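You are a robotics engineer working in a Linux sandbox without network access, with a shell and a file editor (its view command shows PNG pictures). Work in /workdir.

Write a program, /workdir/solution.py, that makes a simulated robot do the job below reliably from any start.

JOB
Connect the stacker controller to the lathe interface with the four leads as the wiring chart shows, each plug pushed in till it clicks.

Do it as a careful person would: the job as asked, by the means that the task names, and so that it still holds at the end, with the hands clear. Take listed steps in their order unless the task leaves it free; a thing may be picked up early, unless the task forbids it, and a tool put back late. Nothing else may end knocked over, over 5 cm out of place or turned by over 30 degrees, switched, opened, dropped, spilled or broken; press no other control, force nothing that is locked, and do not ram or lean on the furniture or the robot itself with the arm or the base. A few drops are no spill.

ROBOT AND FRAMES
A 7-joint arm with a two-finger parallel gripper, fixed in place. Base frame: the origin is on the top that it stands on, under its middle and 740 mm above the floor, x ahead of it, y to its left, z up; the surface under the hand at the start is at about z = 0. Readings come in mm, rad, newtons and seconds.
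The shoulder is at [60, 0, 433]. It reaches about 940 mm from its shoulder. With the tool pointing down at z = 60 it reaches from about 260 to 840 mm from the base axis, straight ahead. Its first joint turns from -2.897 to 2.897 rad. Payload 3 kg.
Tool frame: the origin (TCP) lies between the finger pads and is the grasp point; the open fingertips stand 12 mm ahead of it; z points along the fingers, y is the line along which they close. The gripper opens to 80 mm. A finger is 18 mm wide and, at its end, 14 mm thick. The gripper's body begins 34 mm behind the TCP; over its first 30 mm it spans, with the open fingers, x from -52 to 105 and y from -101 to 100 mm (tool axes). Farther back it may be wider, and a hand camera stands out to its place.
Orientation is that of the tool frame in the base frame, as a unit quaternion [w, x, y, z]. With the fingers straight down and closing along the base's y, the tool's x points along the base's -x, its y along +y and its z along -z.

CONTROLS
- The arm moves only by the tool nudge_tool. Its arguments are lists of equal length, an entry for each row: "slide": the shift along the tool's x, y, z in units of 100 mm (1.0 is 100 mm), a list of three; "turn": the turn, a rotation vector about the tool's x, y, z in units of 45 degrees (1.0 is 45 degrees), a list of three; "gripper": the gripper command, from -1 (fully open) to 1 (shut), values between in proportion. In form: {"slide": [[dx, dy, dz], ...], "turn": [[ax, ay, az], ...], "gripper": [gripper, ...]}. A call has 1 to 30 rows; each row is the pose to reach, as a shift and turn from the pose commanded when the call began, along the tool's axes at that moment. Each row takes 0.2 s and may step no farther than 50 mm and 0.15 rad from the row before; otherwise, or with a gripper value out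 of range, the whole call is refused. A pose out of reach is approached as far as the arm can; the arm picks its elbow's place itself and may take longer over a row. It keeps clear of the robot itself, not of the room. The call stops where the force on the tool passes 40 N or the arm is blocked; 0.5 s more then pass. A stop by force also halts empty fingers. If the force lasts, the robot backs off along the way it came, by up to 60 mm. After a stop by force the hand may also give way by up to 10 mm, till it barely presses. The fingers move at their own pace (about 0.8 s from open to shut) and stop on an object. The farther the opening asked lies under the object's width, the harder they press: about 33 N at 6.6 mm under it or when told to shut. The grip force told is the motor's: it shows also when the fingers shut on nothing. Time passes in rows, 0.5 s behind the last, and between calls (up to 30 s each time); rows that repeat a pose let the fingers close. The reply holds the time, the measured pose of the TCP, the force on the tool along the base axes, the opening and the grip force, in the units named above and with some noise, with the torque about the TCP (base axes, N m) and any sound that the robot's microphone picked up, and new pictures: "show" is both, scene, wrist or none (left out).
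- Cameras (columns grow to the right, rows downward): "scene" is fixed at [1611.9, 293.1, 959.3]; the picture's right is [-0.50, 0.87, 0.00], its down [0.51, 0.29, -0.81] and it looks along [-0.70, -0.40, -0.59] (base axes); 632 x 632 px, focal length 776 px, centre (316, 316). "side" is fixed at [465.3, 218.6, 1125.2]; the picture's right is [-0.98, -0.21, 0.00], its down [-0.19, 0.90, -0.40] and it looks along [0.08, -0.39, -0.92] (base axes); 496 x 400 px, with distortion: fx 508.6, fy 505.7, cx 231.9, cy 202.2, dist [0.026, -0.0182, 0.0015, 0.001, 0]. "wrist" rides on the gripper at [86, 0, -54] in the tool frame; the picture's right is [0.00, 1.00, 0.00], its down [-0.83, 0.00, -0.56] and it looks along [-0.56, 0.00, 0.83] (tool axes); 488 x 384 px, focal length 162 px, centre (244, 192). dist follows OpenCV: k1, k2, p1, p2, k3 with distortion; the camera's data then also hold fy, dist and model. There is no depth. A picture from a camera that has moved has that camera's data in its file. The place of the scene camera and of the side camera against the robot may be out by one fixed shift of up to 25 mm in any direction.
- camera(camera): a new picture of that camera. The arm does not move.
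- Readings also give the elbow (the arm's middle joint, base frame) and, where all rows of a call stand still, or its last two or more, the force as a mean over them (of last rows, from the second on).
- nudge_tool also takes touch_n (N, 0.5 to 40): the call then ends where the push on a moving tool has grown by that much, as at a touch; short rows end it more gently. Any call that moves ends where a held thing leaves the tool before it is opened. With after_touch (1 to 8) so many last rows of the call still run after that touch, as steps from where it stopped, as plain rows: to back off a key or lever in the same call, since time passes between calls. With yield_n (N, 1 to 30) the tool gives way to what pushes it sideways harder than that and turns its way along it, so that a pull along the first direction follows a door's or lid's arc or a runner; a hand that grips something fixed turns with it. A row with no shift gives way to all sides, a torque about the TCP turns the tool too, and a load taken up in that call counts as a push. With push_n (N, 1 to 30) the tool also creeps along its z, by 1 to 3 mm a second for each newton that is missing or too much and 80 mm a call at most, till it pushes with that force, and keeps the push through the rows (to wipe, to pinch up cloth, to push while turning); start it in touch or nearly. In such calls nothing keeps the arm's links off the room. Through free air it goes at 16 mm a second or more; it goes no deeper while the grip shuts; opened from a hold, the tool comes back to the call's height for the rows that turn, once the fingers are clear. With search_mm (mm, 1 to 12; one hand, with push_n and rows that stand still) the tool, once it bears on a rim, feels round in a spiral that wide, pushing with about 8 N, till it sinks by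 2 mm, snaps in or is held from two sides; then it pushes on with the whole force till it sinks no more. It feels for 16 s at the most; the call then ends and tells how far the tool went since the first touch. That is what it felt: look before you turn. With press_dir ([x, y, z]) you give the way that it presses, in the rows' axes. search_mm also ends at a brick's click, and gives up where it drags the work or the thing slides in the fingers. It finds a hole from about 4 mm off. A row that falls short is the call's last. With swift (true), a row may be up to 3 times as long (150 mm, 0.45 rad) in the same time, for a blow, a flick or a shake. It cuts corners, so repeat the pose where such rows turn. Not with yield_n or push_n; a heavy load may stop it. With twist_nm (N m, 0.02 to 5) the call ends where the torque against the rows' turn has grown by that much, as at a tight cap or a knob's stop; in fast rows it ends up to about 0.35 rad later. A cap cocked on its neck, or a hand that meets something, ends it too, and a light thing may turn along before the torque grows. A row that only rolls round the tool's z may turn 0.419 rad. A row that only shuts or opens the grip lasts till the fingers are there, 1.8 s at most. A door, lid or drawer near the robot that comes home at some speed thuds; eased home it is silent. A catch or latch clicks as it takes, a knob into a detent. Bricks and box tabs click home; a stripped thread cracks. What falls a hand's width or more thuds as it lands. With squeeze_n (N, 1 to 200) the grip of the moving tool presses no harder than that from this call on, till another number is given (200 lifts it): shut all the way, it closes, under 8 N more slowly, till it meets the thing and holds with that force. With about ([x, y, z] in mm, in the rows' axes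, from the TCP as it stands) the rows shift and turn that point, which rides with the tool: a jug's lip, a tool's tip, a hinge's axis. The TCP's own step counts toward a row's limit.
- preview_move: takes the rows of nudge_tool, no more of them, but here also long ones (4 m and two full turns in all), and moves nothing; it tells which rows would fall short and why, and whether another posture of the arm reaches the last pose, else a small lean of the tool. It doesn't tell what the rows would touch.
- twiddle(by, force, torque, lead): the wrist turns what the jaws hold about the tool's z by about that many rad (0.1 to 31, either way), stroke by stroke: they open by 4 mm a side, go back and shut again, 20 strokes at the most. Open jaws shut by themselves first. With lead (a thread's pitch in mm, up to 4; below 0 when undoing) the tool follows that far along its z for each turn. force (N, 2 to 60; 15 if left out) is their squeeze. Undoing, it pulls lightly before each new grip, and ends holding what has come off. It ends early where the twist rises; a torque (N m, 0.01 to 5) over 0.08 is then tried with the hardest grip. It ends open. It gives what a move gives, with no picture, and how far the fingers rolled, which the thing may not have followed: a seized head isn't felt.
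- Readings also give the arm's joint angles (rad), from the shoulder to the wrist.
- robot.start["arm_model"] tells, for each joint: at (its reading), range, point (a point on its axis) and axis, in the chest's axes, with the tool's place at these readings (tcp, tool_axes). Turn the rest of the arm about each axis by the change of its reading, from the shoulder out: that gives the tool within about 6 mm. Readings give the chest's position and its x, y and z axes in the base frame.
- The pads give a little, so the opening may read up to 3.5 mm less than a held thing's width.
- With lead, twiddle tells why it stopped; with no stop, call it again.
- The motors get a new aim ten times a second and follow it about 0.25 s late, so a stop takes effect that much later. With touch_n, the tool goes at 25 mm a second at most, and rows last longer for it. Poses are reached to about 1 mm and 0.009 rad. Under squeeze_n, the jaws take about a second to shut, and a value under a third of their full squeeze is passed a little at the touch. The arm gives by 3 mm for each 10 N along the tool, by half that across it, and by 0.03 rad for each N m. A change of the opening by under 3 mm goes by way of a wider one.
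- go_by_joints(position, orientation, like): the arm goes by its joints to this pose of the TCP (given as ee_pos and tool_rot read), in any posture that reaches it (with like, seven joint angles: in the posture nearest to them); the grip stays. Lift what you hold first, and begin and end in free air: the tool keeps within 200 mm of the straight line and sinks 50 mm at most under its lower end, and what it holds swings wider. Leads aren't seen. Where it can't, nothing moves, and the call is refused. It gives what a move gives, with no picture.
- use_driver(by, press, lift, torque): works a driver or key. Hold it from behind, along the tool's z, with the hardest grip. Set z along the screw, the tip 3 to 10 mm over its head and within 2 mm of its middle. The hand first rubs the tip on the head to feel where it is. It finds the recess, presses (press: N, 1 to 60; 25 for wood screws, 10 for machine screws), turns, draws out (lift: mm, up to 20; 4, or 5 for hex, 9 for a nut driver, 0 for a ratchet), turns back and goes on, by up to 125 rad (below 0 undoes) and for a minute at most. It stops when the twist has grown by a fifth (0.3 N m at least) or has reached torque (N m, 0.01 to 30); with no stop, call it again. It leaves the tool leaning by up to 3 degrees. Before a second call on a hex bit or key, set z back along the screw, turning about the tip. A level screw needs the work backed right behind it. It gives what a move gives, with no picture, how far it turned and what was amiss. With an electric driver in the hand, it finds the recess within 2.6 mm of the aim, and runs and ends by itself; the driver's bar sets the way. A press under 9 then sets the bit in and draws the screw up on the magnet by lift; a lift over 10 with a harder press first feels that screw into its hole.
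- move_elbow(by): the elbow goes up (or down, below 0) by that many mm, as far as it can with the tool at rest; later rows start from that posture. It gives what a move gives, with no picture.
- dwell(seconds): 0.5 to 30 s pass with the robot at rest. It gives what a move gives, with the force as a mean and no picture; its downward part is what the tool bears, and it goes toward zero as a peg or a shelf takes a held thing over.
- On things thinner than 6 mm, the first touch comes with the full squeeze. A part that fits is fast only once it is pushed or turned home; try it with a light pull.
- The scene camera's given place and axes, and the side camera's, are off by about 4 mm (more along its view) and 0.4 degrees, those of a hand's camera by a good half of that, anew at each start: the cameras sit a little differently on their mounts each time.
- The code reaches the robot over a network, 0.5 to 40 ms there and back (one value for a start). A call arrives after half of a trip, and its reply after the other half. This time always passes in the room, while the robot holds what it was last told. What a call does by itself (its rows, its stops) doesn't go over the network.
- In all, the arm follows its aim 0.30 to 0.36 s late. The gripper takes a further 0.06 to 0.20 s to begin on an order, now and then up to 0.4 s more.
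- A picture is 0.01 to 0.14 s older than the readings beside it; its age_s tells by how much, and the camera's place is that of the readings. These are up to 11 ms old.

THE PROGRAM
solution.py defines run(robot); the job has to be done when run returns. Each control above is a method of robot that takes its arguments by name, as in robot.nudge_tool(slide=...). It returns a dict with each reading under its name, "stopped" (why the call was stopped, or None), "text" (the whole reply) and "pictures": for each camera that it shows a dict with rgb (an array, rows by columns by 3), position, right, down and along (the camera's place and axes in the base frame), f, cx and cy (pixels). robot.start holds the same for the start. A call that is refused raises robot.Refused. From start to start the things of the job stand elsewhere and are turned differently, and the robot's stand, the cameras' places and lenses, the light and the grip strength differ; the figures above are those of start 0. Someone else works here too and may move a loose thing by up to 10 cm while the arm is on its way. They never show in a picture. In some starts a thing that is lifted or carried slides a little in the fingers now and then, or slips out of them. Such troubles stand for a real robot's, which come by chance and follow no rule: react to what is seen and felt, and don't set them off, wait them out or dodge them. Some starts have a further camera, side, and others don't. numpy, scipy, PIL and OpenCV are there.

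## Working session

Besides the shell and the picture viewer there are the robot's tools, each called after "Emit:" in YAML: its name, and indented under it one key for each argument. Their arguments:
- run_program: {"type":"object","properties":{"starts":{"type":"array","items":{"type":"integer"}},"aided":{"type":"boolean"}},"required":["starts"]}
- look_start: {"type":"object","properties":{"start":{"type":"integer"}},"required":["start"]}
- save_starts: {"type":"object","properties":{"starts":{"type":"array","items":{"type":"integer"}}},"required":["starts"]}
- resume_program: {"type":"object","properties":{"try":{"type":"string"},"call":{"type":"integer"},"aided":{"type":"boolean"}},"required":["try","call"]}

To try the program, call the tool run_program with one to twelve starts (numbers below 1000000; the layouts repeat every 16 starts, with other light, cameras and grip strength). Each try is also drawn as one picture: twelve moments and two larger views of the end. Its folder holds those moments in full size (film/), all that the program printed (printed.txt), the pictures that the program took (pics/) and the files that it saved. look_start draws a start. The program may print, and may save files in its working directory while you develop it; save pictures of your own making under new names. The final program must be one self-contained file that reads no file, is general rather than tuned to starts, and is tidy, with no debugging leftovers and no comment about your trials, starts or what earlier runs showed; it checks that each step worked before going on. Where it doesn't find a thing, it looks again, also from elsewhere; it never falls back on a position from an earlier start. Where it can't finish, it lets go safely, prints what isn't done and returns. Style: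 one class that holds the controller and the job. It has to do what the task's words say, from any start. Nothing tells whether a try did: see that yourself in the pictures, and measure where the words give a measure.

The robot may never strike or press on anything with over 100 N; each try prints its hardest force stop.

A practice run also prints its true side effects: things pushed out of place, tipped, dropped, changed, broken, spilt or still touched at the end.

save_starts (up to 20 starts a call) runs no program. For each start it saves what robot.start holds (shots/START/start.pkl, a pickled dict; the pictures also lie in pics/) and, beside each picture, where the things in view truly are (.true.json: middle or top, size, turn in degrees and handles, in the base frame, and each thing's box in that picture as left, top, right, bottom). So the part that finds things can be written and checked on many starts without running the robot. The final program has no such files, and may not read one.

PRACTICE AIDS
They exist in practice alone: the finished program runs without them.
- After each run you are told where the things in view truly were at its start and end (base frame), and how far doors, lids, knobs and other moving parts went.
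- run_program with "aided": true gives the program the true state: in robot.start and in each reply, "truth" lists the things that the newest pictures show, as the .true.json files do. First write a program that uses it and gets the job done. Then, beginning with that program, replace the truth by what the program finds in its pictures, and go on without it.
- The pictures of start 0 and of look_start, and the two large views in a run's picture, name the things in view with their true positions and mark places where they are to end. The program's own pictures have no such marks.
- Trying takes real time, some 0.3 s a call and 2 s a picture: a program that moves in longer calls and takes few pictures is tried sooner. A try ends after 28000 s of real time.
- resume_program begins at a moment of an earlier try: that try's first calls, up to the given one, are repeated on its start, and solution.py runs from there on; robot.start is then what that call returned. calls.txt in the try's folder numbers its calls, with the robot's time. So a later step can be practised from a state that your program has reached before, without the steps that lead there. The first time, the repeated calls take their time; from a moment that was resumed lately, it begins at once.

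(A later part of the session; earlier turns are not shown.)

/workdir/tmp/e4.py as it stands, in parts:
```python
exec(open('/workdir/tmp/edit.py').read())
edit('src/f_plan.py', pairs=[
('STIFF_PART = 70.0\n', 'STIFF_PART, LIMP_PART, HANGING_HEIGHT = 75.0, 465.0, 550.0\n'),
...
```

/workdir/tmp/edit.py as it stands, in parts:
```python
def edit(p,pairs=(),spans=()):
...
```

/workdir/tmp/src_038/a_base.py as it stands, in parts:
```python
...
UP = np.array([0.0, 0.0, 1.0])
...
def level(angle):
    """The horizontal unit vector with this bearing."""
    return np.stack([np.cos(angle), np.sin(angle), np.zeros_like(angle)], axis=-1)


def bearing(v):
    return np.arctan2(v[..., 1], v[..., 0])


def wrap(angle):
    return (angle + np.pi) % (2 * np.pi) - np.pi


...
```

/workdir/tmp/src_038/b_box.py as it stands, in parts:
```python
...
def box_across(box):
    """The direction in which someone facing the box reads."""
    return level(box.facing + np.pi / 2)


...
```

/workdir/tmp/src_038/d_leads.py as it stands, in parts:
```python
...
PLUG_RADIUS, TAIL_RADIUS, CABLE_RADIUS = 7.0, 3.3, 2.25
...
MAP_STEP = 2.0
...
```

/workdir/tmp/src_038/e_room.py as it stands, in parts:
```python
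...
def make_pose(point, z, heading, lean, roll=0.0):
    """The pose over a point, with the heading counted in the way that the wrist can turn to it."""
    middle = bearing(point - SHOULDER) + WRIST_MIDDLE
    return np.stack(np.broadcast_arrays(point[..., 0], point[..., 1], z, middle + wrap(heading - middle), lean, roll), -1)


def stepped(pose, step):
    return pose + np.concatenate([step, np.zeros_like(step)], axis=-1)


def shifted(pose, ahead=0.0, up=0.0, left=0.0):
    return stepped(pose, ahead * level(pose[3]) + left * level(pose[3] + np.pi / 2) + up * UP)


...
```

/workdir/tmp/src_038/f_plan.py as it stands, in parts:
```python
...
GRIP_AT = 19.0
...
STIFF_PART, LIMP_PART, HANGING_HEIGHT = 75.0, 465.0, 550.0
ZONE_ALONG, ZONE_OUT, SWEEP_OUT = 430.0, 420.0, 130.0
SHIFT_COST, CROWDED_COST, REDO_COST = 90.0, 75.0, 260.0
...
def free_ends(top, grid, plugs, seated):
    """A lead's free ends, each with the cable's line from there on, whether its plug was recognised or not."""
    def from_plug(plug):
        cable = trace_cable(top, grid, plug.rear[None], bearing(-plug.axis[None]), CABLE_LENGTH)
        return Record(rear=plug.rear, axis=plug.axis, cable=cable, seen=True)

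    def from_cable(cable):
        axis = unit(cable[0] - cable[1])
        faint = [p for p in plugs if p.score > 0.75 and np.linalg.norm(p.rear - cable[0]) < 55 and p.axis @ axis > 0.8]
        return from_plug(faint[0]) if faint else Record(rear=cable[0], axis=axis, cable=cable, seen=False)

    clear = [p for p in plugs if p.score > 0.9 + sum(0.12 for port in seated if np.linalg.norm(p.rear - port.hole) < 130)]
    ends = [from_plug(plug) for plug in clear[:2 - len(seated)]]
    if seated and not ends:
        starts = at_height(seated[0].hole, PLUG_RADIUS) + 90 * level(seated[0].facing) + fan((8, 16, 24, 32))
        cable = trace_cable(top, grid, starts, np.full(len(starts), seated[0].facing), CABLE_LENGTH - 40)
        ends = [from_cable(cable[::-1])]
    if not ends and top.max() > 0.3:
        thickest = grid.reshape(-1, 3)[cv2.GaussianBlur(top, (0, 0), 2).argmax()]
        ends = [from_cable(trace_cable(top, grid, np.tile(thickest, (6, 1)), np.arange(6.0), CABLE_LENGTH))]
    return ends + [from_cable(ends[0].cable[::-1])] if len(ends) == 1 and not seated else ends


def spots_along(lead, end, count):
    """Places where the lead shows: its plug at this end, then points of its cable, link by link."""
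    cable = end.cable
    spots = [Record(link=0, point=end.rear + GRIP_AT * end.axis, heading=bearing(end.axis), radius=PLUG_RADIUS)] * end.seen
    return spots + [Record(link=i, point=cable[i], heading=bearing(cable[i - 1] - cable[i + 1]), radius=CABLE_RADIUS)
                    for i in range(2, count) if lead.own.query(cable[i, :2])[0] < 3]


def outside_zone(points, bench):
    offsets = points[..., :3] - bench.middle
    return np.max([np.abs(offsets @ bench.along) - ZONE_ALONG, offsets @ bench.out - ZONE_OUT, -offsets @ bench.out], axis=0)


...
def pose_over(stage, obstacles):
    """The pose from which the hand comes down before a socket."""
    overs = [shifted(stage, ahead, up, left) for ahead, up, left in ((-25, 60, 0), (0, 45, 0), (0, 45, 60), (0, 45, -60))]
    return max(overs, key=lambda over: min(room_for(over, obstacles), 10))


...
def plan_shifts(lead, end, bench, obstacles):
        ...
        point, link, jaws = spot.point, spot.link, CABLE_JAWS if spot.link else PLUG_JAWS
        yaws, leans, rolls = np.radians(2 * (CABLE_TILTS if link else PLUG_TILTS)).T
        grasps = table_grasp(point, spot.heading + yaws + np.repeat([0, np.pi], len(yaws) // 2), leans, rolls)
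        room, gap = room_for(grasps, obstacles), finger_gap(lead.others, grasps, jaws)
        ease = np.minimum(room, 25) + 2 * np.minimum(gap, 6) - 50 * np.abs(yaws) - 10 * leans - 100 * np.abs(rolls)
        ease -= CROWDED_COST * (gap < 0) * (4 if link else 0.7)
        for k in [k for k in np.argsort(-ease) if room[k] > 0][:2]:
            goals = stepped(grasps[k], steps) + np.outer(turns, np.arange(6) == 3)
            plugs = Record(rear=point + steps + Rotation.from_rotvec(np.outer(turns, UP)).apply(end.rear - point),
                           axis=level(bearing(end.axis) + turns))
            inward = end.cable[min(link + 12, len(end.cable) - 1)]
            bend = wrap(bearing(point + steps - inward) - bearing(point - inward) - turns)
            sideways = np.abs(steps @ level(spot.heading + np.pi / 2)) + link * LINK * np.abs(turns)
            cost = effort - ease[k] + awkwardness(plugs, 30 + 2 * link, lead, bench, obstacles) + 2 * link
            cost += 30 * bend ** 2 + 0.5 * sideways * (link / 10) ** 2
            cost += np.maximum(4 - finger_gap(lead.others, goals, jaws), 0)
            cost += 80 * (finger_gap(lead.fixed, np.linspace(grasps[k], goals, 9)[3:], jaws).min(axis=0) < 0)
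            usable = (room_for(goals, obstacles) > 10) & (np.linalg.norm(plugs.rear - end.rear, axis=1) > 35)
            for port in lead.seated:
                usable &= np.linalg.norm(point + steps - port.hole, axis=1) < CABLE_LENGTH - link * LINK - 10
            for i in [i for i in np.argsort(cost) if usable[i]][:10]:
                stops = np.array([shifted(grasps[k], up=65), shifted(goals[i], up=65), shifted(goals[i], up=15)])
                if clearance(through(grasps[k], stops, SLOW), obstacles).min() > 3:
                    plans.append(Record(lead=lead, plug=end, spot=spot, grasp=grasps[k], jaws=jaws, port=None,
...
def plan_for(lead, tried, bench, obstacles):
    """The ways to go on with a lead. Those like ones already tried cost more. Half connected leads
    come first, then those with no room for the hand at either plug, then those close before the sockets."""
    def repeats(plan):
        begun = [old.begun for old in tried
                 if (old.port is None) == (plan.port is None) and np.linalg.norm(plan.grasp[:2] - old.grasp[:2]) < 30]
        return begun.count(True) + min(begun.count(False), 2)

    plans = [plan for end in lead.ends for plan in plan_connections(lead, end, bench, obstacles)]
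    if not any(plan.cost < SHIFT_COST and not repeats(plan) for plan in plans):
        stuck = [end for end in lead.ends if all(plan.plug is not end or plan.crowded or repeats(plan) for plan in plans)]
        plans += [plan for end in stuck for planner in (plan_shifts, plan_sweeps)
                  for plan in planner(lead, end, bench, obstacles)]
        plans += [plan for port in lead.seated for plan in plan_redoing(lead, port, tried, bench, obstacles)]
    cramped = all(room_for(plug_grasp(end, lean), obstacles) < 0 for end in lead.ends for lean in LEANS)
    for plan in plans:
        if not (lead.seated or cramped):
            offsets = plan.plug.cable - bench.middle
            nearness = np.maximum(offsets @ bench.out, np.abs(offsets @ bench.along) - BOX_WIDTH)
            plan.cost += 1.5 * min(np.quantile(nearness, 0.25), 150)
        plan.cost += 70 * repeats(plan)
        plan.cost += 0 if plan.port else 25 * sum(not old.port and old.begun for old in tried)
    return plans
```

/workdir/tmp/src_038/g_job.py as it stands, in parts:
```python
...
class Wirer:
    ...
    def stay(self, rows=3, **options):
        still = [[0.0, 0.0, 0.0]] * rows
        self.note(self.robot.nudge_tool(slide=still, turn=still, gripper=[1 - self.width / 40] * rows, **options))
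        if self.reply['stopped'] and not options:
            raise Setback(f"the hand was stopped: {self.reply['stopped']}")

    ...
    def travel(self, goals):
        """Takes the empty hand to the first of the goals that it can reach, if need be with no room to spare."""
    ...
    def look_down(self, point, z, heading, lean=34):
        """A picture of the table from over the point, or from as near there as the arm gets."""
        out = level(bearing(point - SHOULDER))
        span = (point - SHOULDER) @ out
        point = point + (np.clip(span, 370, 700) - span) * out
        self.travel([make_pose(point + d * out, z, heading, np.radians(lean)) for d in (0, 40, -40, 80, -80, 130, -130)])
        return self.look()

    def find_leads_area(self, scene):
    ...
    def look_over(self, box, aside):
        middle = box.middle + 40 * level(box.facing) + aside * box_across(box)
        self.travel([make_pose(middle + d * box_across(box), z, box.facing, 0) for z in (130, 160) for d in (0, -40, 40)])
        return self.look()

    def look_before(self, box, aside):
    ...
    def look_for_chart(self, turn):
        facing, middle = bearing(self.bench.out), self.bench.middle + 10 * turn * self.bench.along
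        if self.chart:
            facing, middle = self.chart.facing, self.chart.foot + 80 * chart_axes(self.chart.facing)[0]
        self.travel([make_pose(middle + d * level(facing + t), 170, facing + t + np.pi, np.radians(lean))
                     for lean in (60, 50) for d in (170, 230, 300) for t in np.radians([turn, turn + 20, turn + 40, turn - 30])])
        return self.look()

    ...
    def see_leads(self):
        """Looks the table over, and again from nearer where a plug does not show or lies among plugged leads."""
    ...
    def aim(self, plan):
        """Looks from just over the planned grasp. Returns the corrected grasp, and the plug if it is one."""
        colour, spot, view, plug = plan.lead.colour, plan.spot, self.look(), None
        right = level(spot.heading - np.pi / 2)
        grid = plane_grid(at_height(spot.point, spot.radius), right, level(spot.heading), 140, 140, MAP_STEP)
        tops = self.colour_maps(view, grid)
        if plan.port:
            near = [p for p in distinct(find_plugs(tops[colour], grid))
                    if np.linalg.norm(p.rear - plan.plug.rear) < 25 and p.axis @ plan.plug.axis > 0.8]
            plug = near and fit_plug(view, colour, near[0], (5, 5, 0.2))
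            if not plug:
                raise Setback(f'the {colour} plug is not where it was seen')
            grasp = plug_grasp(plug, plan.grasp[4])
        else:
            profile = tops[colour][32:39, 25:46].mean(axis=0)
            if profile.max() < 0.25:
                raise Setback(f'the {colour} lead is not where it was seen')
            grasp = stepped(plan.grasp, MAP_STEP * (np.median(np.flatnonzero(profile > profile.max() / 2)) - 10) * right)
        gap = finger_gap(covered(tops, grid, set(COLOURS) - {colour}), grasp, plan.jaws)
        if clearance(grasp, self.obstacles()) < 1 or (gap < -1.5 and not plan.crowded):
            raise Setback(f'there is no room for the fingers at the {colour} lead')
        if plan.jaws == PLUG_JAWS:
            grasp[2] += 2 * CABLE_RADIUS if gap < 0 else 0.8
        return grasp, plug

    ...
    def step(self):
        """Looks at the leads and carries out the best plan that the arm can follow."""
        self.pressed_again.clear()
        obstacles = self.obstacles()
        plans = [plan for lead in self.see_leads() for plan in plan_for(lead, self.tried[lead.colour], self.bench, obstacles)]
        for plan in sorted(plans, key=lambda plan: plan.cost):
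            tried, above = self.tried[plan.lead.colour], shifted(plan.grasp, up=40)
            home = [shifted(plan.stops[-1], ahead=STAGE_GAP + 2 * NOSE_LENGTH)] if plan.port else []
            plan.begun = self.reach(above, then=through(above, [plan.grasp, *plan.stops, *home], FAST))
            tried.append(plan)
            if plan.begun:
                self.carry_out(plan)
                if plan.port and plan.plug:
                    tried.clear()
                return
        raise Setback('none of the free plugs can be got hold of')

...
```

```bash
cd /workdir && cat > tmp/e5.py <<'E'
exec(open('/workdir/tmp/edit.py').read())
edit('src/f_plan.py', pairs=[
("""            plugs = Record(rear=point + steps + Rotation.from_rotvec(np.outer(turns, UP)).apply(end.rear - point),
                           axis=level(bearing(end.axis) + turns))
            inward = end.cable[min(link + 12, len(end.cable) - 1)]
            bend = wrap(bearing(point + steps - inward) - bearing(point - inward) - turns)
""",
"""            inward = end.cable[min(link + 12, len(end.cable) - 1)]
            bend = wrap(bearing(point + steps - inward) - bearing(point - inward) - turns)
            lasting = turns if link else turns + SPRING_BACK * bend
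            plugs = Record(rear=point + steps + Rotation.from_rotvec(np.outer(lasting, UP)).apply(end.rear - point),
                           axis=level(bearing(end.axis) + lasting))
"""),
("""ZONE_ALONG, ZONE_OUT""", """SPRING_BACK = 0.5  # The share of a cable's bend by which it turns its plug back once that is let go.
ZONE_ALONG, ZONE_OUT""")])
E
python3 tmp/e5.py; grep -n "SPRING_BACK\|ZONE_ALONG" src/f_plan.py; cat tmp/env.py | head -30; for k in 9 10 12; do python3 tmp/why.py 034_start66 $k 2>&1 | tail -6; done
```

```text
12:SPRING_BACK = 0.5  # The share of a cable's bend by which it turns its plug back once that is let go.
13:ZONE_ALONG, ZONE_OUT, SWEEP_OUT = 430.0, 420.0, 130.0
101:    return np.max([np.abs(offsets @ bench.along) - ZONE_ALONG, offsets @ bench.out - ZONE_OUT, -offsets @ bench.out], axis=0)
206:            lasting = turns if link else turns + SPRING_BACK * bend
import sys,pickle,time,glob,json,re; sys.path[:0]=['/workdir/tmp']
from util import load,truth,pk
exec(''.join(open(f).read() for f in sorted(glob.glob('/workdir/src/[a-z]_*.py'))))
np.set_printoptions(suppress=True,precision=2,linewidth=200,legacy='1.25')
def loadlog(run):
    L=pickle.load(open(f'/workdir/runs/{run}/log.pkl','rb'))
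    return L,Record(**pickle.load(open(f'/workdir/runs/{run}/state.pkl','rb')))
def pic(L,i,mount=np.zeros(6),cam='wrist'):
    p=dict(L[i][2]['pictures'][cam])
    if isinstance(p['rgb'],bytes): p['rgb']=cv2.imdecode(np.frombuffer(p['rgb'],np.uint8),1)
    v=make_view(p)
    return remounted(v,mount) if cam=='wrist' else v
def grid_of(ims,cols):
    h=max(i.shape[0] for i in ims); w=max(i.shape[1] for i in ims); rows=-(-len(ims)//cols); c=np.zeros((rows*h,cols*w,3),np.uint8)
    for n,i in enumerate(ims): c[n//cols*h:n//cols*h+i.shape[0],n%cols*w:n%cols*w+i.shape[1]]=i
    return c
def save(im,f='/workdir/tmp/m.png'): cv2.imwrite(f,np.ascontiguousarray(im[:,:,::-1]))
green [((293, 217), 15, True, 27, [84, -13, 58, 70, -13, 58])]
    S 97 (311, 222) lean 0 -> (296, 185) roll 0 78 [-0.6  0.9  0.3  1.8 -0.5  0.5 -0.2]
    S 102 (311, 222) lean 25 -> (296, 185) roll 0 81 [-0.5  1.1  0.3  1.4 -0.5  1.2 -0.2]
    S 102 (255, 204) lean 0 -> (270, 167) roll 0 78 [-0.7  0.8  0.3  2.  -0.6  0.4 -0.4]
    S 107 (255, 204) lean 25 -> (270, 167) roll 0 81 [-0.6  0.9  0.3  1.7 -0.7  1.  -0.3]
green [((263, 201), 15, True, 27, [56, -21, 58, 44, -21, 58])]
    S 99 (281, 206) lean 0 -> (309, 178) roll 0 78 [-0.7  0.9  0.3  1.9 -0.5  0.5 -0.2]
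    S 104 (281, 206) lean 25 -> (309, 178) roll 0 81 [-0.5  1.   0.3  1.5 -0.6  1.1 -0.2]
    S 104 (225, 189) lean 0 -> (262, 174) roll 0 78 [-0.8  0.8  0.3  2.  -0.6  0.4 -0.4]
    S 108 (225, 189) lean 25 -> (262, 174) roll 0 81 [-0.6  0.9  0.3  1.8 -0.7  1.  -0.3]
green [((201, 181), 15, True, 27, [27, -35, 48, 27, -35, 48])]
    S 114 (219, 186) lean 0 -> (78, 327) roll 0 78 [-0.8  0.8  0.3  2.1 -0.6  0.4 -0.2]
    S 119 (219, 186) lean 25 -> (78, 327) roll 0 81 [-0.6  0.9  0.3  1.8 -0.6  1.  -0.2]
    C 309 (-160, 23) lean 25 -> (260, 280) roll 0 550 [-1.3  0.5  0.   2.4 -2.6  0.2 -0.3]
    C 313 (-160, 23) lean 25 -> (260, 380) roll 0 550 [-1.3  0.5  0.   2.4 -2.6  0.2 -0.3]
```

```bash
cd /workdir && cat src/[a-y]_*.py > tmp/final.py && awk 'length>120{print FILENAME":"FNR": "length}' src/*.py; python3 -m pyflakes tmp/final.py 2>&1 | head; python3 - <<'E'
import ast,re,collections
s=open('/workdir/tmp/final.py').read(); t=ast.parse(s)
names=[]
for n in ast.walk(t):
    if isinstance(n,ast.FunctionDef): names.append(n.name)
for n in t.body:
    if isinstance(n,ast.Assign):
        for x in ast.walk(n.targets[0]):
            if isinstance(x,ast.Name): names.append(x.id)
    if isinstance(n,(ast.Import,ast.ImportFrom)):
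        names+= [a.asname or a.name for a in n.names]
print([n for n in names if len(re.findall(r'\b'+n+r'\b',s))<2])
print([k for k in set(re.findall(r'(\w+)=',s)) if len(re.findall(r'\b'+k+r'\b',s))==len(re.findall(r'\b'+k+r'=',s))])
E
```

```text
src/e_room.py:16: 122
src/f_plan.py:79: 122
src/f_plan.py:94: 123
src/f_plan.py:101: 125
src/f_plan.py:137: 122
src/f_plan.py:278: 122
src/g_job.py:203: 121
src/g_job.py:232: 122
src/g_job.py:262: 129
src/g_job.py:365: 121
src/g_job.py:587: 126
python3.13: No module named pyflakes
['__init__']
['loss', 'key', 'mode', 'full_matrices', 'search_mm', 'interpolation', 'x_scale', 'orientation', 'return_index', 'touch_n', 'borderMode', 'push_n', 'distance_upper_bound', 'keepdims', 'press_dir', 'default', 'borderValue']
```

```bash
cd /workdir && cat > tmp/e6.py <<'E'
exec(open('/workdir/tmp/edit.py').read())
edit('src/e_room.py', pairs=[
("""    return np.stack(np.broadcast_arrays(point[..., 0], point[..., 1], z, middle + wrap(heading - middle), lean, roll), -1)
""","""    heading = middle + wrap(heading - middle)
    return np.stack(np.broadcast_arrays(point[..., 0], point[..., 1], z, heading, lean, roll), axis=-1)
""")])
edit('src/f_plan.py', pairs=[
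("""    clear = [p for p in plugs if p.score > 0.9 + sum(0.12 for port in seated if np.linalg.norm(p.rear - port.hole) < 130)]
""","""    clear = [p for p in plugs
             if p.score > 0.9 + sum(0.12 for port in seated if np.linalg.norm(p.rear - port.hole) < 130)]
"""),
("""    spots = [Record(link=0, point=end.rear + GRIP_AT * end.axis, heading=bearing(end.axis), radius=PLUG_RADIUS)] * end.seen
    return spots + [Record(link=i, point=cable[i], heading=bearing(cable[i - 1] - cable[i + 1]), radius=CABLE_RADIUS)
                    for i in range(2, count) if lead.own.query(cable[i, :2])[0] < 3]
""","""    plug = Record(link=0, point=end.rear + GRIP_AT * end.axis, heading=bearing(end.axis), radius=PLUG_RADIUS)
    spots = [Record(link=i, point=cable[i], heading=bearing(cable[i - 1] - cable[i + 1]), radius=CABLE_RADIUS)
             for i in range(2, count) if lead.own.query(cable[i, :2])[0] < 3]
    return [plug] + spots if end.seen else spots
"""),
("""    offsets = points[..., :3] - bench.middle
    return np.max([np.abs(offsets @ bench.along) - ZONE_ALONG, offsets @ bench.out - ZONE_OUT, -offsets @ bench.out], axis=0)
""","""    \"\"\"How far the points lie outside the part of the table before the boxes where leads are to stay.\"\"\"
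    along, out = ((points[..., :3] - bench.middle) @ way for way in (bench.along, bench.out))
    return np.max([np.abs(along) - ZONE_ALONG, out - ZONE_OUT, -out], axis=0)
"""),
("""    overs = [shifted(stage, ahead, up, left) for ahead, up, left in ((-25, 60, 0), (0, 45, 0), (0, 45, 60), (0, 45, -60))]
""","""    overs = [shifted(stage, *step) for step in ((-25, 60, 0), (0, 45, 0), (0, 45, 60), (0, 45, -60))]
"""),
("""        stuck = [end for end in lead.ends if all(plan.plug is not end or plan.crowded or repeats(plan) for plan in plans)]
""","""        stuck = [end for end in lead.ends
                 if all(plan.plug is not end or plan.crowded or repeats(plan) for plan in plans)]
""")])
edit('src/g_job.py', pairs=[
("""        self.travel([make_pose(point + d * out, z, heading, np.radians(lean)) for d in (0, 40, -40, 80, -80, 130, -130)])
""","""        self.travel([make_pose(point + d * out, z, heading, np.radians(lean))
                     for d in (0, 40, -40, 80, -80, 130, -130)])
"""),
("""        self.travel([make_pose(middle + d * box_across(box), z, box.facing, 0) for z in (130, 160) for d in (0, -40, 40)])
""","""        self.travel([make_pose(middle + d * box_across(box), z, box.facing, 0)
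                     for z in (130, 160) for d in (0, -40, 40)])
"""),
("""        self.travel([make_pose(middle + d * level(facing + t), 170, facing + t + np.pi, np.radians(lean))
                     for lean in (60, 50) for d in (170, 230, 300) for t in np.radians([turn, turn + 20, turn + 40, turn - 30])])
""","""        sides = facing + np.radians([turn, turn + 20, turn + 40, turn - 30])
        self.travel([make_pose(middle + d * level(side), 170, side + np.pi, np.radians(lean))
                     for lean in (60, 50) for d in (170, 230, 300) for side in sides])
"""),
("""            grasp = stepped(plan.grasp, MAP_STEP * (np.median(np.flatnonzero(profile > profile.max() / 2)) - 10) * right)
""","""            middle = np.median(np.flatnonzero(profile > profile.max() / 2))
            grasp = stepped(plan.grasp, MAP_STEP * (middle - len(profile) // 2) * right)
"""),
("""        plans = [plan for lead in self.see_leads() for plan in plan_for(lead, self.tried[lead.colour], self.bench, obstacles)]
""","""        plans = [plan for lead in self.see_leads()
                 for plan in plan_for(lead, self.tried[lead.colour], self.bench, obstacles)]
""")])
E
python3 tmp/e6.py; awk 'length>120{print FILENAME":"FNR": "length}' src/*.py; python3 tmp/why.py 034_start66 9 | tail -3; tmp/build.sh main
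```

```text
    S 102 (311, 222) lean 25 -> (296, 185) roll 0 81 [-0.5  1.1  0.3  1.4 -0.5  1.2 -0.2]
    S 102 (255, 204) lean 0 -> (270, 167) roll 0 78 [-0.7  0.8  0.3  2.  -0.6  0.4 -0.4]
    S 107 (255, 204) lean 25 -> (270, 167) roll 0 81 [-0.6  0.9  0.3  1.7 -0.7  1.  -0.3]
built
```

Emit:
run_program:
  starts: [86,87,88,89,90,91,92,93,94,95,96,97]

```text
start 86: the program ran to its end; ended at 714 s after 248 calls; force stops 0; side effects: none; picture: runs/039_start86/film.png
truly, at the start (base frame, mm): yellow lead middle [569.0, -138.0, 3.0]; yellow plug middle [842.0, -194.0, 7.0], turned -95.0 degrees; yellow plug middle [294.0, -98.0, 7.0], turned -84.0 degrees; blue lead middle [458.0, 39.0, 3.0]; blue plug middle [743.0, 41.0, 7.0], turned -89.0 degrees; blue plug middle [174.0, 37.0, 7.0], turned -89.0 degrees; red lead middle [415.0, -152.0, 4.0]; red plug middle [698.0, -123.0, 7.0], turned -93.0 degrees; red plug middle [131.0, -171.0, 7.0], turned -82.0 degrees; green lead middle [472.0, -49.0, 3.0]; green plug middle [756.0, -56.0, 7.0], turned -90.0 degrees; green plug middle [187.0, -44.0, 7.0], turned -90.0 degrees
truly, at the end (base frame, mm): yellow lead middle [508.0, -110.0, 23.0]; yellow plug middle [660.0, -234.0, 49.0], turned -68.0 degrees; yellow plug middle [340.0, -234.0, 50.0], turned -179.0 degrees; blue lead middle [427.0, -119.0, 24.0]; blue plug middle [610.0, -235.0, 50.0], turned -24.0 degrees; blue plug middle [240.0, -235.0, 50.0], turned 1.0 degrees; red lead middle [453.0, -93.0, 36.0]; red plug middle [560.0, -234.0, 49.0], turned -80.0 degrees; red plug middle [390.0, -234.0, 49.0], turned 88.0 degrees; green lead middle [401.0, -95.0, 23.0]; green plug middle [510.0, -235.0, 50.0], turned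 -141.0 degrees; green plug middle [290.0, -235.0, 50.0], turned 141.0 degrees
Trying again: the fingers did not get hold of the red lead.
All four leads are connected as the chart shows.
steps 10
real 756 calls 248

start 87: the program ran to its end; ended at 805 s after 271 calls; force stops 0; side effects: none; picture: runs/039_start87/film.png
truly, at the start (base frame, mm): yellow lead middle [444.0, -225.0, 3.0]; yellow plug middle [729.0, -221.0, 7.0], turned -88.0 degrees; yellow plug middle [160.0, -228.0, 7.0], turned -88.0 degrees; blue lead middle [525.0, 11.0, 3.0]; blue plug middle [805.0, -37.0, 7.0], turned -99.0 degrees; blue plug middle [244.0, 59.0, 7.0], turned -99.0 degrees; red lead middle [508.0, -106.0, 3.0]; red plug middle [792.0, -120.0, 7.0], turned -92.0 degrees; red plug middle [224.0, -91.0, 7.0], turned -92.0 degrees; green lead middle [336.0, -144.0, 3.0]; green plug middle [621.0, -133.0, 7.0], turned -86.0 degrees; green plug middle [52.0, -156.0, 7.0], turned -87.0 degrees
truly, at the end (base frame, mm): yellow lead middle [448.0, -107.0, 20.0]; yellow plug middle [610.0, -235.0, 50.0], turned -53.0 degrees; yellow plug middle [290.0, -234.0, 49.0], turned 130.0 degrees; blue lead middle [378.0, -119.0, 24.0]; blue plug middle [560.0, -235.0, 50.0], turned -50.0 degrees; blue plug middle [190.0, -234.0, 49.0], turned 10.0 degrees; red lead middle [435.0, -90.0, 24.0]; red plug middle [510.0, -235.0, 50.0], turned 65.0 degrees; red plug middle [340.0, -235.0, 50.0], turned -29.0 degrees; green lead middle [345.0, -93.0, 24.0]; green plug middle [460.0, -234.0, 49.0], turned 139.0 degrees; green plug middle [240.0, -234.0, 49.0], turned -86.0 degrees
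All four leads are connected as the chart shows.
steps 10
real 810 calls 271

start 88: the program ran to its end; ended at 975 s after 335 calls; force stops 1, the hardest at 40 N; side effects: none; picture: runs/039_start88/film.png
truly, at the start (base frame, mm): yellow lead middle [472.0, -287.0, 3.0]; yellow plug middle [756.0, -301.0, 7.0], turned -93.0 degrees; yellow plug middle [189.0, -290.0, 7.0], turned -89.0 degrees; blue lead middle [472.0, -58.0, 3.0]; blue plug middle [752.0, -113.0, 7.0], turned -100.0 degrees; blue plug middle [193.0, -4.0, 7.0], turned -100.0 degrees; red lead middle [327.0, -278.0, 5.0]; red plug middle [552.0, -131.0, 7.0], turned -42.0 degrees; red plug middle [52.0, -314.0, 7.0], turned -88.0 degrees; green lead middle [318.0, -225.0, 3.0]; green plug middle [602.0, -241.0, 7.0], turned -92.0 degrees; green plug middle [34.0, -211.0, 7.0], turned -92.0 degrees
truly, at the end (base frame, mm): yellow lead middle [448.0, -207.0, 20.0]; yellow plug middle [610.0, -335.0, 50.0], turned -133.0 degrees; yellow plug middle [290.0, -335.0, 50.0], turned 165.0 degrees; blue lead middle [378.0, -219.0, 25.0]; blue plug middle [560.0, -335.0, 50.0], turned -24.0 degrees; blue plug middle [190.0, -335.0, 50.0], turned 80.0 degrees; red lead middle [409.0, -270.0, 23.0]; red plug middle [510.0, -335.0, 50.0], turned -87.0 degrees; red plug middle [340.0, -335.0, 50.0], turned -179.0 degrees; green lead middle [332.0, -196.0, 34.0]; green plug middle [460.0, -335.0, 50.0], turned 179.0 degrees; green plug middle [239.0, -334.0, 51.0], turned -180.0 degrees
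Trying again: the hand was stopped: stopped in row 1: the force on the tool passed its limit at 40 N (the readings are from after the stop); the commanded pose is now the measured one.
Trying again: the fingers did not get hold of the yellow lead.
All four leads are connected as the chart shows.
steps 14
real 969 calls 335

start 89: the program ran to its end; ended at 870 s after 339 calls; force stops 0; side effects: none; picture: runs/039_start89/film.png
truly, at the start (base frame, mm): yellow lead middle [470.0, -247.0, 4.0]; yellow plug middle [749.0, -295.0, 7.0], turned -91.0 degrees; yellow plug middle [191.0, -207.0, 7.0], turned -88.0 degrees; blue lead middle [492.0, -106.0, 3.0]; blue plug middle [776.0, -95.0, 7.0], turned -87.0 degrees; blue plug middle [207.0, -116.0, 7.0], turned -87.0 degrees; red lead middle [500.0, -201.0, 4.0]; red plug middle [782.0, -183.0, 7.0], turned -81.0 degrees; red plug middle [233.0, -152.0, 7.0], turned 179.0 degrees; green lead middle [371.0, -249.0, 5.0]; green plug middle [643.0, -176.0, 8.0], turned -155.0 degrees; green plug middle [89.0, -260.0, 7.0], turned -94.0 degrees
truly, at the end (base frame, mm): yellow lead middle [407.0, -254.0, 35.0]; yellow plug middle [609.0, -334.0, 50.0], turned -177.0 degrees; yellow plug middle [290.0, -335.0, 50.0], turned 113.0 degrees; blue lead middle [380.0, -223.0, 21.0]; blue plug middle [560.0, -335.0, 50.0], turned -96.0 degrees; blue plug middle [190.0, -334.0, 50.0], turned 120.0 degrees; red lead middle [474.0, -207.0, 27.0]; red plug middle [510.0, -335.0, 50.0], turned -21.0 degrees; red plug middle [340.0, -334.0, 49.0], turned 2.0 degrees; green lead middle [310.0, -238.0, 28.0]; green plug middle [460.0, -335.0, 50.0], turned -180.0 degrees; green plug middle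 [240.0, -335.0, 50.0], turned 31.0 degrees
Trying again: the fingers landed on something.
Trying again: the lead caught on something.
Trying again: the fingers landed on something.
All four leads are connected as the chart shows.
steps 13
real 909 calls 339

start 90: the program ran to its end; ended at 545 s after 198 calls; force stops 0; side effects: none; picture: runs/039_start90/film.png
truly, at the start (base frame, mm): yellow lead middle [362.0, -455.0, 3.0]; yellow plug middle [554.0, -665.0, 7.0], turned -137.0 degrees; yellow plug middle [170.0, -244.0, 7.0], turned -136.0 degrees; blue lead middle [473.0, -378.0, 5.0]; blue plug middle [644.0, -597.0, 7.0], turned 58.0 degrees; blue plug middle [313.0, -149.0, 7.0], turned -130.0 degrees; red lead middle [255.0, -435.0, 3.0]; red plug middle [450.0, -642.0, 7.0], turned -136.0 degrees; red plug middle [61.0, -227.0, 7.0], turned -136.0 degrees; green lead middle [425.0, -331.0, 3.0]; green plug middle [655.0, -499.0, 7.0], turned -122.0 degrees; green plug middle [197.0, -161.0, 7.0], turned -125.0 degrees
truly, at the end (base frame, mm): yellow lead middle [346.0, -427.0, 22.0]; yellow plug middle [372.0, -632.0, 50.0], turned -12.0 degrees; yellow plug middle [145.0, -406.0, 50.0], turned 130.0 degrees; blue lead middle [287.0, -384.0, 29.0]; blue plug middle [336.0, -597.0, 50.0], turned -45.0 degrees; blue plug middle [75.0, -336.0, 50.0], turned -45.0 degrees; red lead middle [350.0, -407.0, 22.0]; red plug middle [301.0, -562.0, 50.0], turned 137.0 degrees; red plug middle [181.0, -441.0, 50.0], turned -134.0 degrees; green lead middle [289.0, -352.0, 25.0]; green plug middle [266.0, -526.0, 50.0], turned -115.0 degrees; green plug middle [110.0, -371.0, 50.0], turned -14.0 degrees
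All four leads are connected as the chart shows.
steps 9
real 523 calls 198

start 91: the program ran to its end; ended at 672 s after 243 calls; force stops 0; side effects: none; picture: runs/039_start91/film.png
truly, at the start (base frame, mm): yellow lead middle [566.0, -119.0, 3.0]; yellow plug middle [846.0, -73.0, 7.0], turned -82.0 degrees; yellow plug middle [283.0, -156.0, 7.0], turned -80.0 degrees; blue lead middle [606.0, -35.0, 5.0]; blue plug middle [885.0, -28.0, 7.0], turned 101.0 degrees; blue plug middle [347.0, 56.0, 7.0], turned -127.0 degrees; red lead middle [506.0, -96.0, 4.0]; red plug middle [788.0, -122.0, 7.0], turned -94.0 degrees; red plug middle [224.0, -71.0, 7.0], turned -96.0 degrees; green lead middle [573.0, 30.0, 3.0]; green plug middle [854.0, 81.0, 7.0], turned -76.0 degrees; green plug middle [295.0, -31.0, 7.0], turned -78.0 degrees
truly, at the end (base frame, mm): yellow lead middle [582.0, -62.0, 22.0]; yellow plug middle [760.0, -185.0, 50.0], turned -22.0 degrees; yellow plug middle [440.0, -185.0, 50.0], turned 103.0 degrees; blue lead middle [536.0, -73.0, 23.0]; blue plug middle [710.0, -185.0, 50.0], turned 0.0 degrees; blue plug middle [340.0, -185.0, 50.0], turned 0.0 degrees; red lead middle [583.0, -40.0, 32.0]; red plug middle [660.0, -185.0, 50.0], turned 2.0 degrees; red plug middle [490.0, -184.0, 50.0], turned -132.0 degrees; green lead middle [495.0, -45.0, 22.0]; green plug middle [610.0, -185.0, 49.0], turned -22.0 degrees; green plug middle [390.0, -185.0, 50.0], turned 167.0 degrees
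All four leads are connected as the chart shows.
steps 9
real 667 calls 243

start 92: the program ran to its end; ended at 689 s after 213 calls; force stops 0; side effects: none; picture: runs/039_start92/film.png
truly, at the start (base frame, mm): yellow lead middle [509.0, -228.0, 4.0]; yellow plug middle [792.0, -219.0, 7.0], turned -85.0 degrees; yellow plug middle [226.0, -228.0, 7.0], turned -91.0 degrees; blue lead middle [399.0, -163.0, 6.0]; blue plug middle [680.0, -116.0, 7.0], turned -85.0 degrees; blue plug middle [117.0, -195.0, 7.0], turned 89.0 degrees; red lead middle [583.0, -224.0, 3.0]; red plug middle [856.0, -157.0, 7.0], turned -78.0 degrees; red plug middle [309.0, -279.0, 7.0], turned -87.0 degrees; green lead middle [419.0, -179.0, 3.0]; green plug middle [700.0, -167.0, 7.0], turned -78.0 degrees; green plug middle [139.0, -158.0, 7.0], turned -90.0 degrees
truly, at the end (base frame, mm): yellow lead middle [495.0, -207.0, 22.0]; yellow plug middle [660.0, -335.0, 50.0], turned -18.0 degrees; yellow plug middle [340.0, -335.0, 50.0], turned 74.0 degrees; blue lead middle [430.0, -215.0, 30.0]; blue plug middle [610.0, -335.0, 50.0], turned -180.0 degrees; blue plug middle [240.0, -335.0, 50.0], turned 180.0 degrees; red lead middle [439.0, -204.0, 23.0]; red plug middle [560.0, -335.0, 50.0], turned -94.0 degrees; red plug middle [390.0, -334.0, 50.0], turned -124.0 degrees; green lead middle [405.0, -195.0, 26.0]; green plug middle [510.0, -335.0, 50.0], turned -96.0 degrees; green plug middle [290.0, -335.0, 50.0], turned -173.0 degrees
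All four leads are connected as the chart shows.
steps 8
real 785 calls 213

start 93: the program ran to its end; ended at 916 s after 293 calls; force stops 0; side effects: none; picture: runs/039_start93/film.png
truly, at the start (base frame, mm): yellow lead middle [367.0, -250.0, 3.0]; yellow plug middle [648.0, -206.0, 7.0], turned -80.0 degrees; yellow plug middle [85.0, -293.0, 7.0], turned -80.0 degrees; blue lead middle [552.0, -188.0, 3.0]; blue plug middle [832.0, -149.0, 7.0], turned -84.0 degrees; blue plug middle [274.0, -236.0, 7.0], turned -84.0 degrees; red lead middle [534.0, -283.0, 3.0]; red plug middle [815.0, -244.0, 7.0], turned -81.0 degrees; red plug middle [252.0, -322.0, 7.0], turned -81.0 degrees; green lead middle [520.0, -184.0, 4.0]; green plug middle [804.0, -200.0, 7.0], turned -91.0 degrees; green plug middle [238.0, -173.0, 7.0], turned -89.0 degrees
truly, at the end (base frame, mm): yellow lead middle [492.0, -208.0, 21.0]; yellow plug middle [660.0, -335.0, 50.0], turned -177.0 degrees; yellow plug middle [340.0, -335.0, 50.0], turned 132.0 degrees; blue lead middle [431.0, -217.0, 28.0]; blue plug middle [610.0, -335.0, 50.0], turned -87.0 degrees; blue plug middle [240.0, -335.0, 50.0], turned 22.0 degrees; red lead middle [445.0, -203.0, 27.0]; red plug middle [560.0, -335.0, 50.0], turned -148.0 degrees; red plug middle [390.0, -335.0, 50.0], turned -180.0 degrees; green lead middle [410.0, -205.0, 24.0]; green plug middle [510.0, -335.0, 50.0], turned -173.0 degrees; green plug middle [290.0, -335.0, 50.0], turned 153.0 degrees
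Trying again: the fingers landed on something.
All four leads are connected as the chart shows.
steps 14
real 974 calls 293

start 94: the program ran to its end; ended at 761 s after 276 calls; force stops 0; side effects: none; picture: runs/039_start94/film.png
truly, at the start (base frame, mm): yellow lead middle [543.0, 201.0, 4.0]; yellow plug middle [696.0, 441.0, 7.0], turned -35.0 degrees; yellow plug middle [397.0, -42.0, 7.0], turned -35.0 degrees; blue lead middle [400.0, 271.0, 3.0]; blue plug middle [599.0, 475.0, 7.0], turned -43.0 degrees; blue plug middle [201.0, 68.0, 7.0], turned -43.0 degrees; red lead middle [523.0, 197.0, 3.0]; red plug middle [728.0, 390.0, 7.0], turned -44.0 degrees; red plug middle [343.0, -21.0, 7.0], turned -34.0 degrees; green lead middle [419.0, 127.0, 3.0]; green plug middle [606.0, 342.0, 7.0], turned -39.0 degrees; green plug middle [234.0, -88.0, 7.0], turned -40.0 degrees
truly, at the end (base frame, mm): yellow lead middle [496.0, 206.0, 24.0]; yellow plug middle [703.0, 230.0, 50.0], turned -21.0 degrees; yellow plug middle [476.0, 5.0, 49.0], turned -135.0 degrees; blue lead middle [454.0, 147.0, 25.0]; blue plug middle [668.0, 195.0, 49.0], turned -52.0 degrees; blue plug middle [406.0, -67.0, 50.0], turned 64.0 degrees; red lead middle [494.0, 220.0, 23.0]; red plug middle [632.0, 160.0, 50.0], turned -35.0 degrees; red plug middle [512.0, 39.0, 50.0], turned -136.0 degrees; green lead middle [424.0, 147.0, 25.0]; green plug middle [597.0, 124.0, 50.0], turned 4.0 degrees; green plug middle [442.0, -31.0, 50.0], turned -135.0 degrees
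Trying again: the fingers landed on something.
Trying again: the lead slipped out of the fingers.
All four leads are connected as the chart shows.
steps 12
real 826 calls 276

start 95: the program ran to its end; ended at 734 s after 228 calls; force stops 0; side effects: none; picture: runs/039_start95/film.png
truly, at the start (base frame, mm): yellow lead middle [471.0, 103.0, 3.0]; yellow plug middle [682.0, 293.0, 7.0], turned -48.0 degrees; yellow plug middle [257.0, -86.0, 7.0], turned -47.0 degrees; blue lead middle [505.0, 281.0, 6.0]; blue plug middle [729.0, 452.0, 7.0], turned 121.0 degrees; blue plug middle [261.0, 145.0, 7.0], turned -78.0 degrees; red lead middle [575.0, 216.0, 3.0]; red plug middle [788.0, 405.0, 7.0], turned -48.0 degrees; red plug middle [362.0, 27.0, 7.0], turned -45.0 degrees; green lead middle [397.0, 238.0, 3.0]; green plug middle [599.0, 437.0, 7.0], turned -49.0 degrees; green plug middle [186.0, 50.0, 7.0], turned -58.0 degrees
truly, at the end (base frame, mm): yellow lead middle [462.0, 242.0, 21.0]; yellow plug middle [667.0, 265.0, 50.0], turned -132.0 degrees; yellow plug middle [442.0, 39.0, 50.0], turned 137.0 degrees; blue lead middle [420.0, 179.0, 29.0]; blue plug middle [632.0, 230.0, 50.0], turned 45.0 degrees; blue plug middle [371.0, -31.0, 50.0], turned 45.0 degrees; red lead middle [432.0, 234.0, 19.0]; red plug middle [597.0, 195.0, 50.0], turned -131.0 degrees; red plug middle [477.0, 75.0, 49.0], turned -137.0 degrees; green lead middle [388.0, 184.0, 26.0]; green plug middle [562.0, 159.0, 50.0], turned -94.0 degrees; green plug middle [406.0, 4.0, 50.0], turned 11.0 degrees
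All four leads are connected as the chart shows.
steps 8
real 792 calls 228

start 96: the program ran to its end; ended at 568 s after 204 calls; force stops 0; side effects: none; picture: runs/039_start96/film.png
truly, at the start (base frame, mm): yellow lead middle [552.0, -181.0, 3.0]; yellow plug middle [830.0, -125.0, 7.0], turned -86.0 degrees; yellow plug middle [271.0, -225.0, 7.0], turned -80.0 degrees; blue lead middle [540.0, -150.0, 5.0]; blue plug middle [818.0, -208.0, 7.0], turned -95.0 degrees; blue plug middle [260.0, -97.0, 7.0], turned -96.0 degrees; red lead middle [399.0, -288.0, 3.0]; red plug middle [682.0, -309.0, 7.0], turned -93.0 degrees; red plug middle [115.0, -266.0, 7.0], turned -93.0 degrees; green lead middle [432.0, -138.0, 3.0]; green plug middle [712.0, -127.0, 7.0], turned -95.0 degrees; green plug middle [151.0, -136.0, 7.0], turned -101.0 degrees
truly, at the end (base frame, mm): yellow lead middle [483.0, -210.0, 22.0]; yellow plug middle [659.0, -335.0, 50.0], turned 14.0 degrees; yellow plug middle [340.0, -335.0, 50.0], turned 167.0 degrees; blue lead middle [439.0, -223.0, 25.0]; blue plug middle [610.0, -335.0, 50.0], turned -3.0 degrees; blue plug middle [240.0, -335.0, 50.0], turned 180.0 degrees; red lead middle [478.0, -189.0, 23.0]; red plug middle [560.0, -335.0, 50.0], turned -22.0 degrees; red plug middle [390.0, -335.0, 50.0], turned 123.0 degrees; green lead middle [403.0, -195.0, 25.0]; green plug middle [510.0, -335.0, 50.0], turned -76.0 degrees; green plug middle [290.0, -335.0, 50.0], turned 95.0 degrees
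All four leads are connected as the chart shows.
steps 8
real 628 calls 204

start 97: the program ran to its end; ended at 693 s after 233 calls; force stops 0; side effects: none; picture: runs/039_start97/film.png
truly, at the start (base frame, mm): yellow lead middle [337.0, 304.0, 3.0]; yellow plug middle [364.0, 586.0, 7.0], turned -4.0 degrees; yellow plug middle [311.0, 23.0, 7.0], turned 0.0 degrees; blue lead middle [197.0, 308.0, 4.0]; blue plug middle [164.0, 556.0, 7.0], turned 153.0 degrees; blue plug middle [266.0, 53.0, 7.0], turned -10.0 degrees; red lead middle [300.0, 409.0, 4.0]; red plug middle [268.0, 690.0, 7.0], turned 8.0 degrees; red plug middle [339.0, 128.0, 7.0], turned -2.0 degrees; green lead middle [202.0, 327.0, 3.0]; green plug middle [202.0, 611.0, 7.0], turned 0.0 degrees; green plug middle [192.0, 44.0, 7.0], turned -1.0 degrees
truly, at the end (base frame, mm): yellow lead middle [256.0, 446.0, 23.0]; yellow plug middle [385.0, 610.0, 50.0], turned -90.0 degrees; yellow plug middle [385.0, 290.0, 50.0], turned -133.0 degrees; blue lead middle [269.0, 375.0, 29.0]; blue plug middle [385.0, 560.0, 50.0], turned 90.0 degrees; blue plug middle [385.0, 190.0, 50.0], turned 90.0 degrees; red lead middle [240.0, 424.0, 23.0]; red plug middle [384.0, 510.0, 50.0], turned 90.0 degrees; red plug middle [384.0, 340.0, 51.0], turned 89.0 degrees; green lead middle [245.0, 353.0, 25.0]; green plug middle [384.0, 460.0, 49.0], turned -1.0 degrees; green plug middle [384.0, 240.0, 50.0], turned 89.0 degrees
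All four leads are connected as the chart shows.
steps 9
real 756 calls 233
```

```bash
cd /workdir; n=$(grep -n "passed its limit" runs/039_start88/log.txt | head -1 | cut -d: -f1); sed -n "$((n-16)),$((n+10))p" runs/039_start88/log.txt | cut -c1-220; python3 tmp/maps.py 039_start88
```

```text
   #224 nudge 8  t 671.6 [420.1, -84.9, 216.4] F [1.1, -0.7, 0.9] w 22.1 j [-0.3 -0.   0.2  2.8 -1.   0.6 -0.8]  
   #225 camera pic 225
   #226 nudge 5  t 674.4 [421.0, -79.5, 159.2] F [-0.3, -0.1, 0.8] w 22.1 j [-0.3  0.2  0.1  2.7 -1.3  0.5 -0.5]  
   #227 camera pic 227
   #228 nudge 6  t 676.3 [378.2, -192.0, 156.0] F [0.0, 0.0, -0.8] w 22.1 j [-0.5  0.2 -0.1  2.7 -1.6  0.4 -0.5]  
   #229 camera pic 229
= see_leads [{colour=yellow seated=[{colour=yellow side=stacker hole=[ 610.5 -349.9   50. ] facing=1.57 roll=0.00 seated=True}] ends=[{rear=[ 384.  -133.9    7. ] axis=<-135.0,0.0> seen=True}]}, {colour=green seated=[] e
   #230 nudge 12  t 689.4 [370.9, -145.7, 60.6] F [0.2, 0.0, -0.4] w 22.1 j [-0.4  0.5  0.   2.5 -1.1  0.5 -0.1]  
@ PLAN 19 yellow lathe cost 98 [ 370.5 -147.3   15.7  225.    25.     0. ] top 119
> take
   #231 camera pic 231
= fit_plug {rear=[ 373.9 -148.4    7. ] axis=<-122.7,0.0>} (0.1s)
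   #232 nudge 5  t 691.2 [362.7, -165.1, 36.2] F [-0.5, 0.0, -0.3] w 22.1 j [-0.4  0.6 -0.1  2.5 -1.4  0.4 -0.1]  
   #233 nudge 2  t 692.3 [363.7, -164.3, 37.4] F [0.6, -0.3, -0.1] w 22.1 j [-0.4  0.6 -0.1  2.5 -1.4  0.4 -0.1]  
   #234 nudge 13 {'touch_n': 3} t 695.7 [364.6, -165.0, 20.8] F [0.7, 0.1, 2.2] w 22.0 j [-0.4  0.7 -0.1  2.5 -1.4  0.4 -0. ]  stopped in row 13: the force on the tool changed by as much as was ask
   #235 nudge 2  t 696.8 [364.6, -165.0, 21.1] F [-0.2, -1.1, 1.4] w 22.0 j [-0.4  0.7 -0.1  2.5 -1.4  0.4 -0. ]  
   #236 nudge 3  t 697.7 [366.4, -165.7, 24.5] F [-0.7, 0.3, 0.9] w 12.9 j [-0.4  0.7 -0.1  2.5 -1.4  0.4 -0. ]  stopped in row 1: the force on the tool passed its limit at 40 N (the 
! take the hand was stopped: stopped in row 1: the force on the tool passed its limit at 40 N (the readings are from after the stop); the commanded pose is now the measured one
! plan the hand was stopped: stopped in row 1: the force on the tool passed its limit at 40 N (the readings are from after the stop); the commanded pose is now the measured one
> recover
   #237 nudge 3  t 698.9 [366.4, -165.7, 24.5] F [-0.1, 0.0, 0.8] w 21.6 j [-0.4  0.7 -0.1  2.5 -1.4  0.4 -0. ]  
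   #238 nudge 6  t 700.7 [377.6, -147.9, 69.7] F [-0.4, -0.4, 0.1] w 21.6 j [-0.4  0.5  0.   2.6 -1.3  0.5 -0.2]  
> see_leads
   #239 nudge 10  t 703.4 [419.8, -86.2, 216.9] F [0.1, 0.0, -0.1] w 21.6 j [-0.3 -0.   0.2  2.8 -1.   0.6 -0.8]  
   #240 camera pic 240
   #241 nudge 8  t 705.6 [580.3, -37.4, 215.3] F [1.0, -0.7, 0.1] w 21.6 j [-0.2  0.3  0.3  2.3 -0.9  0.8 -0.9]  
   #242 camera pic 242
```

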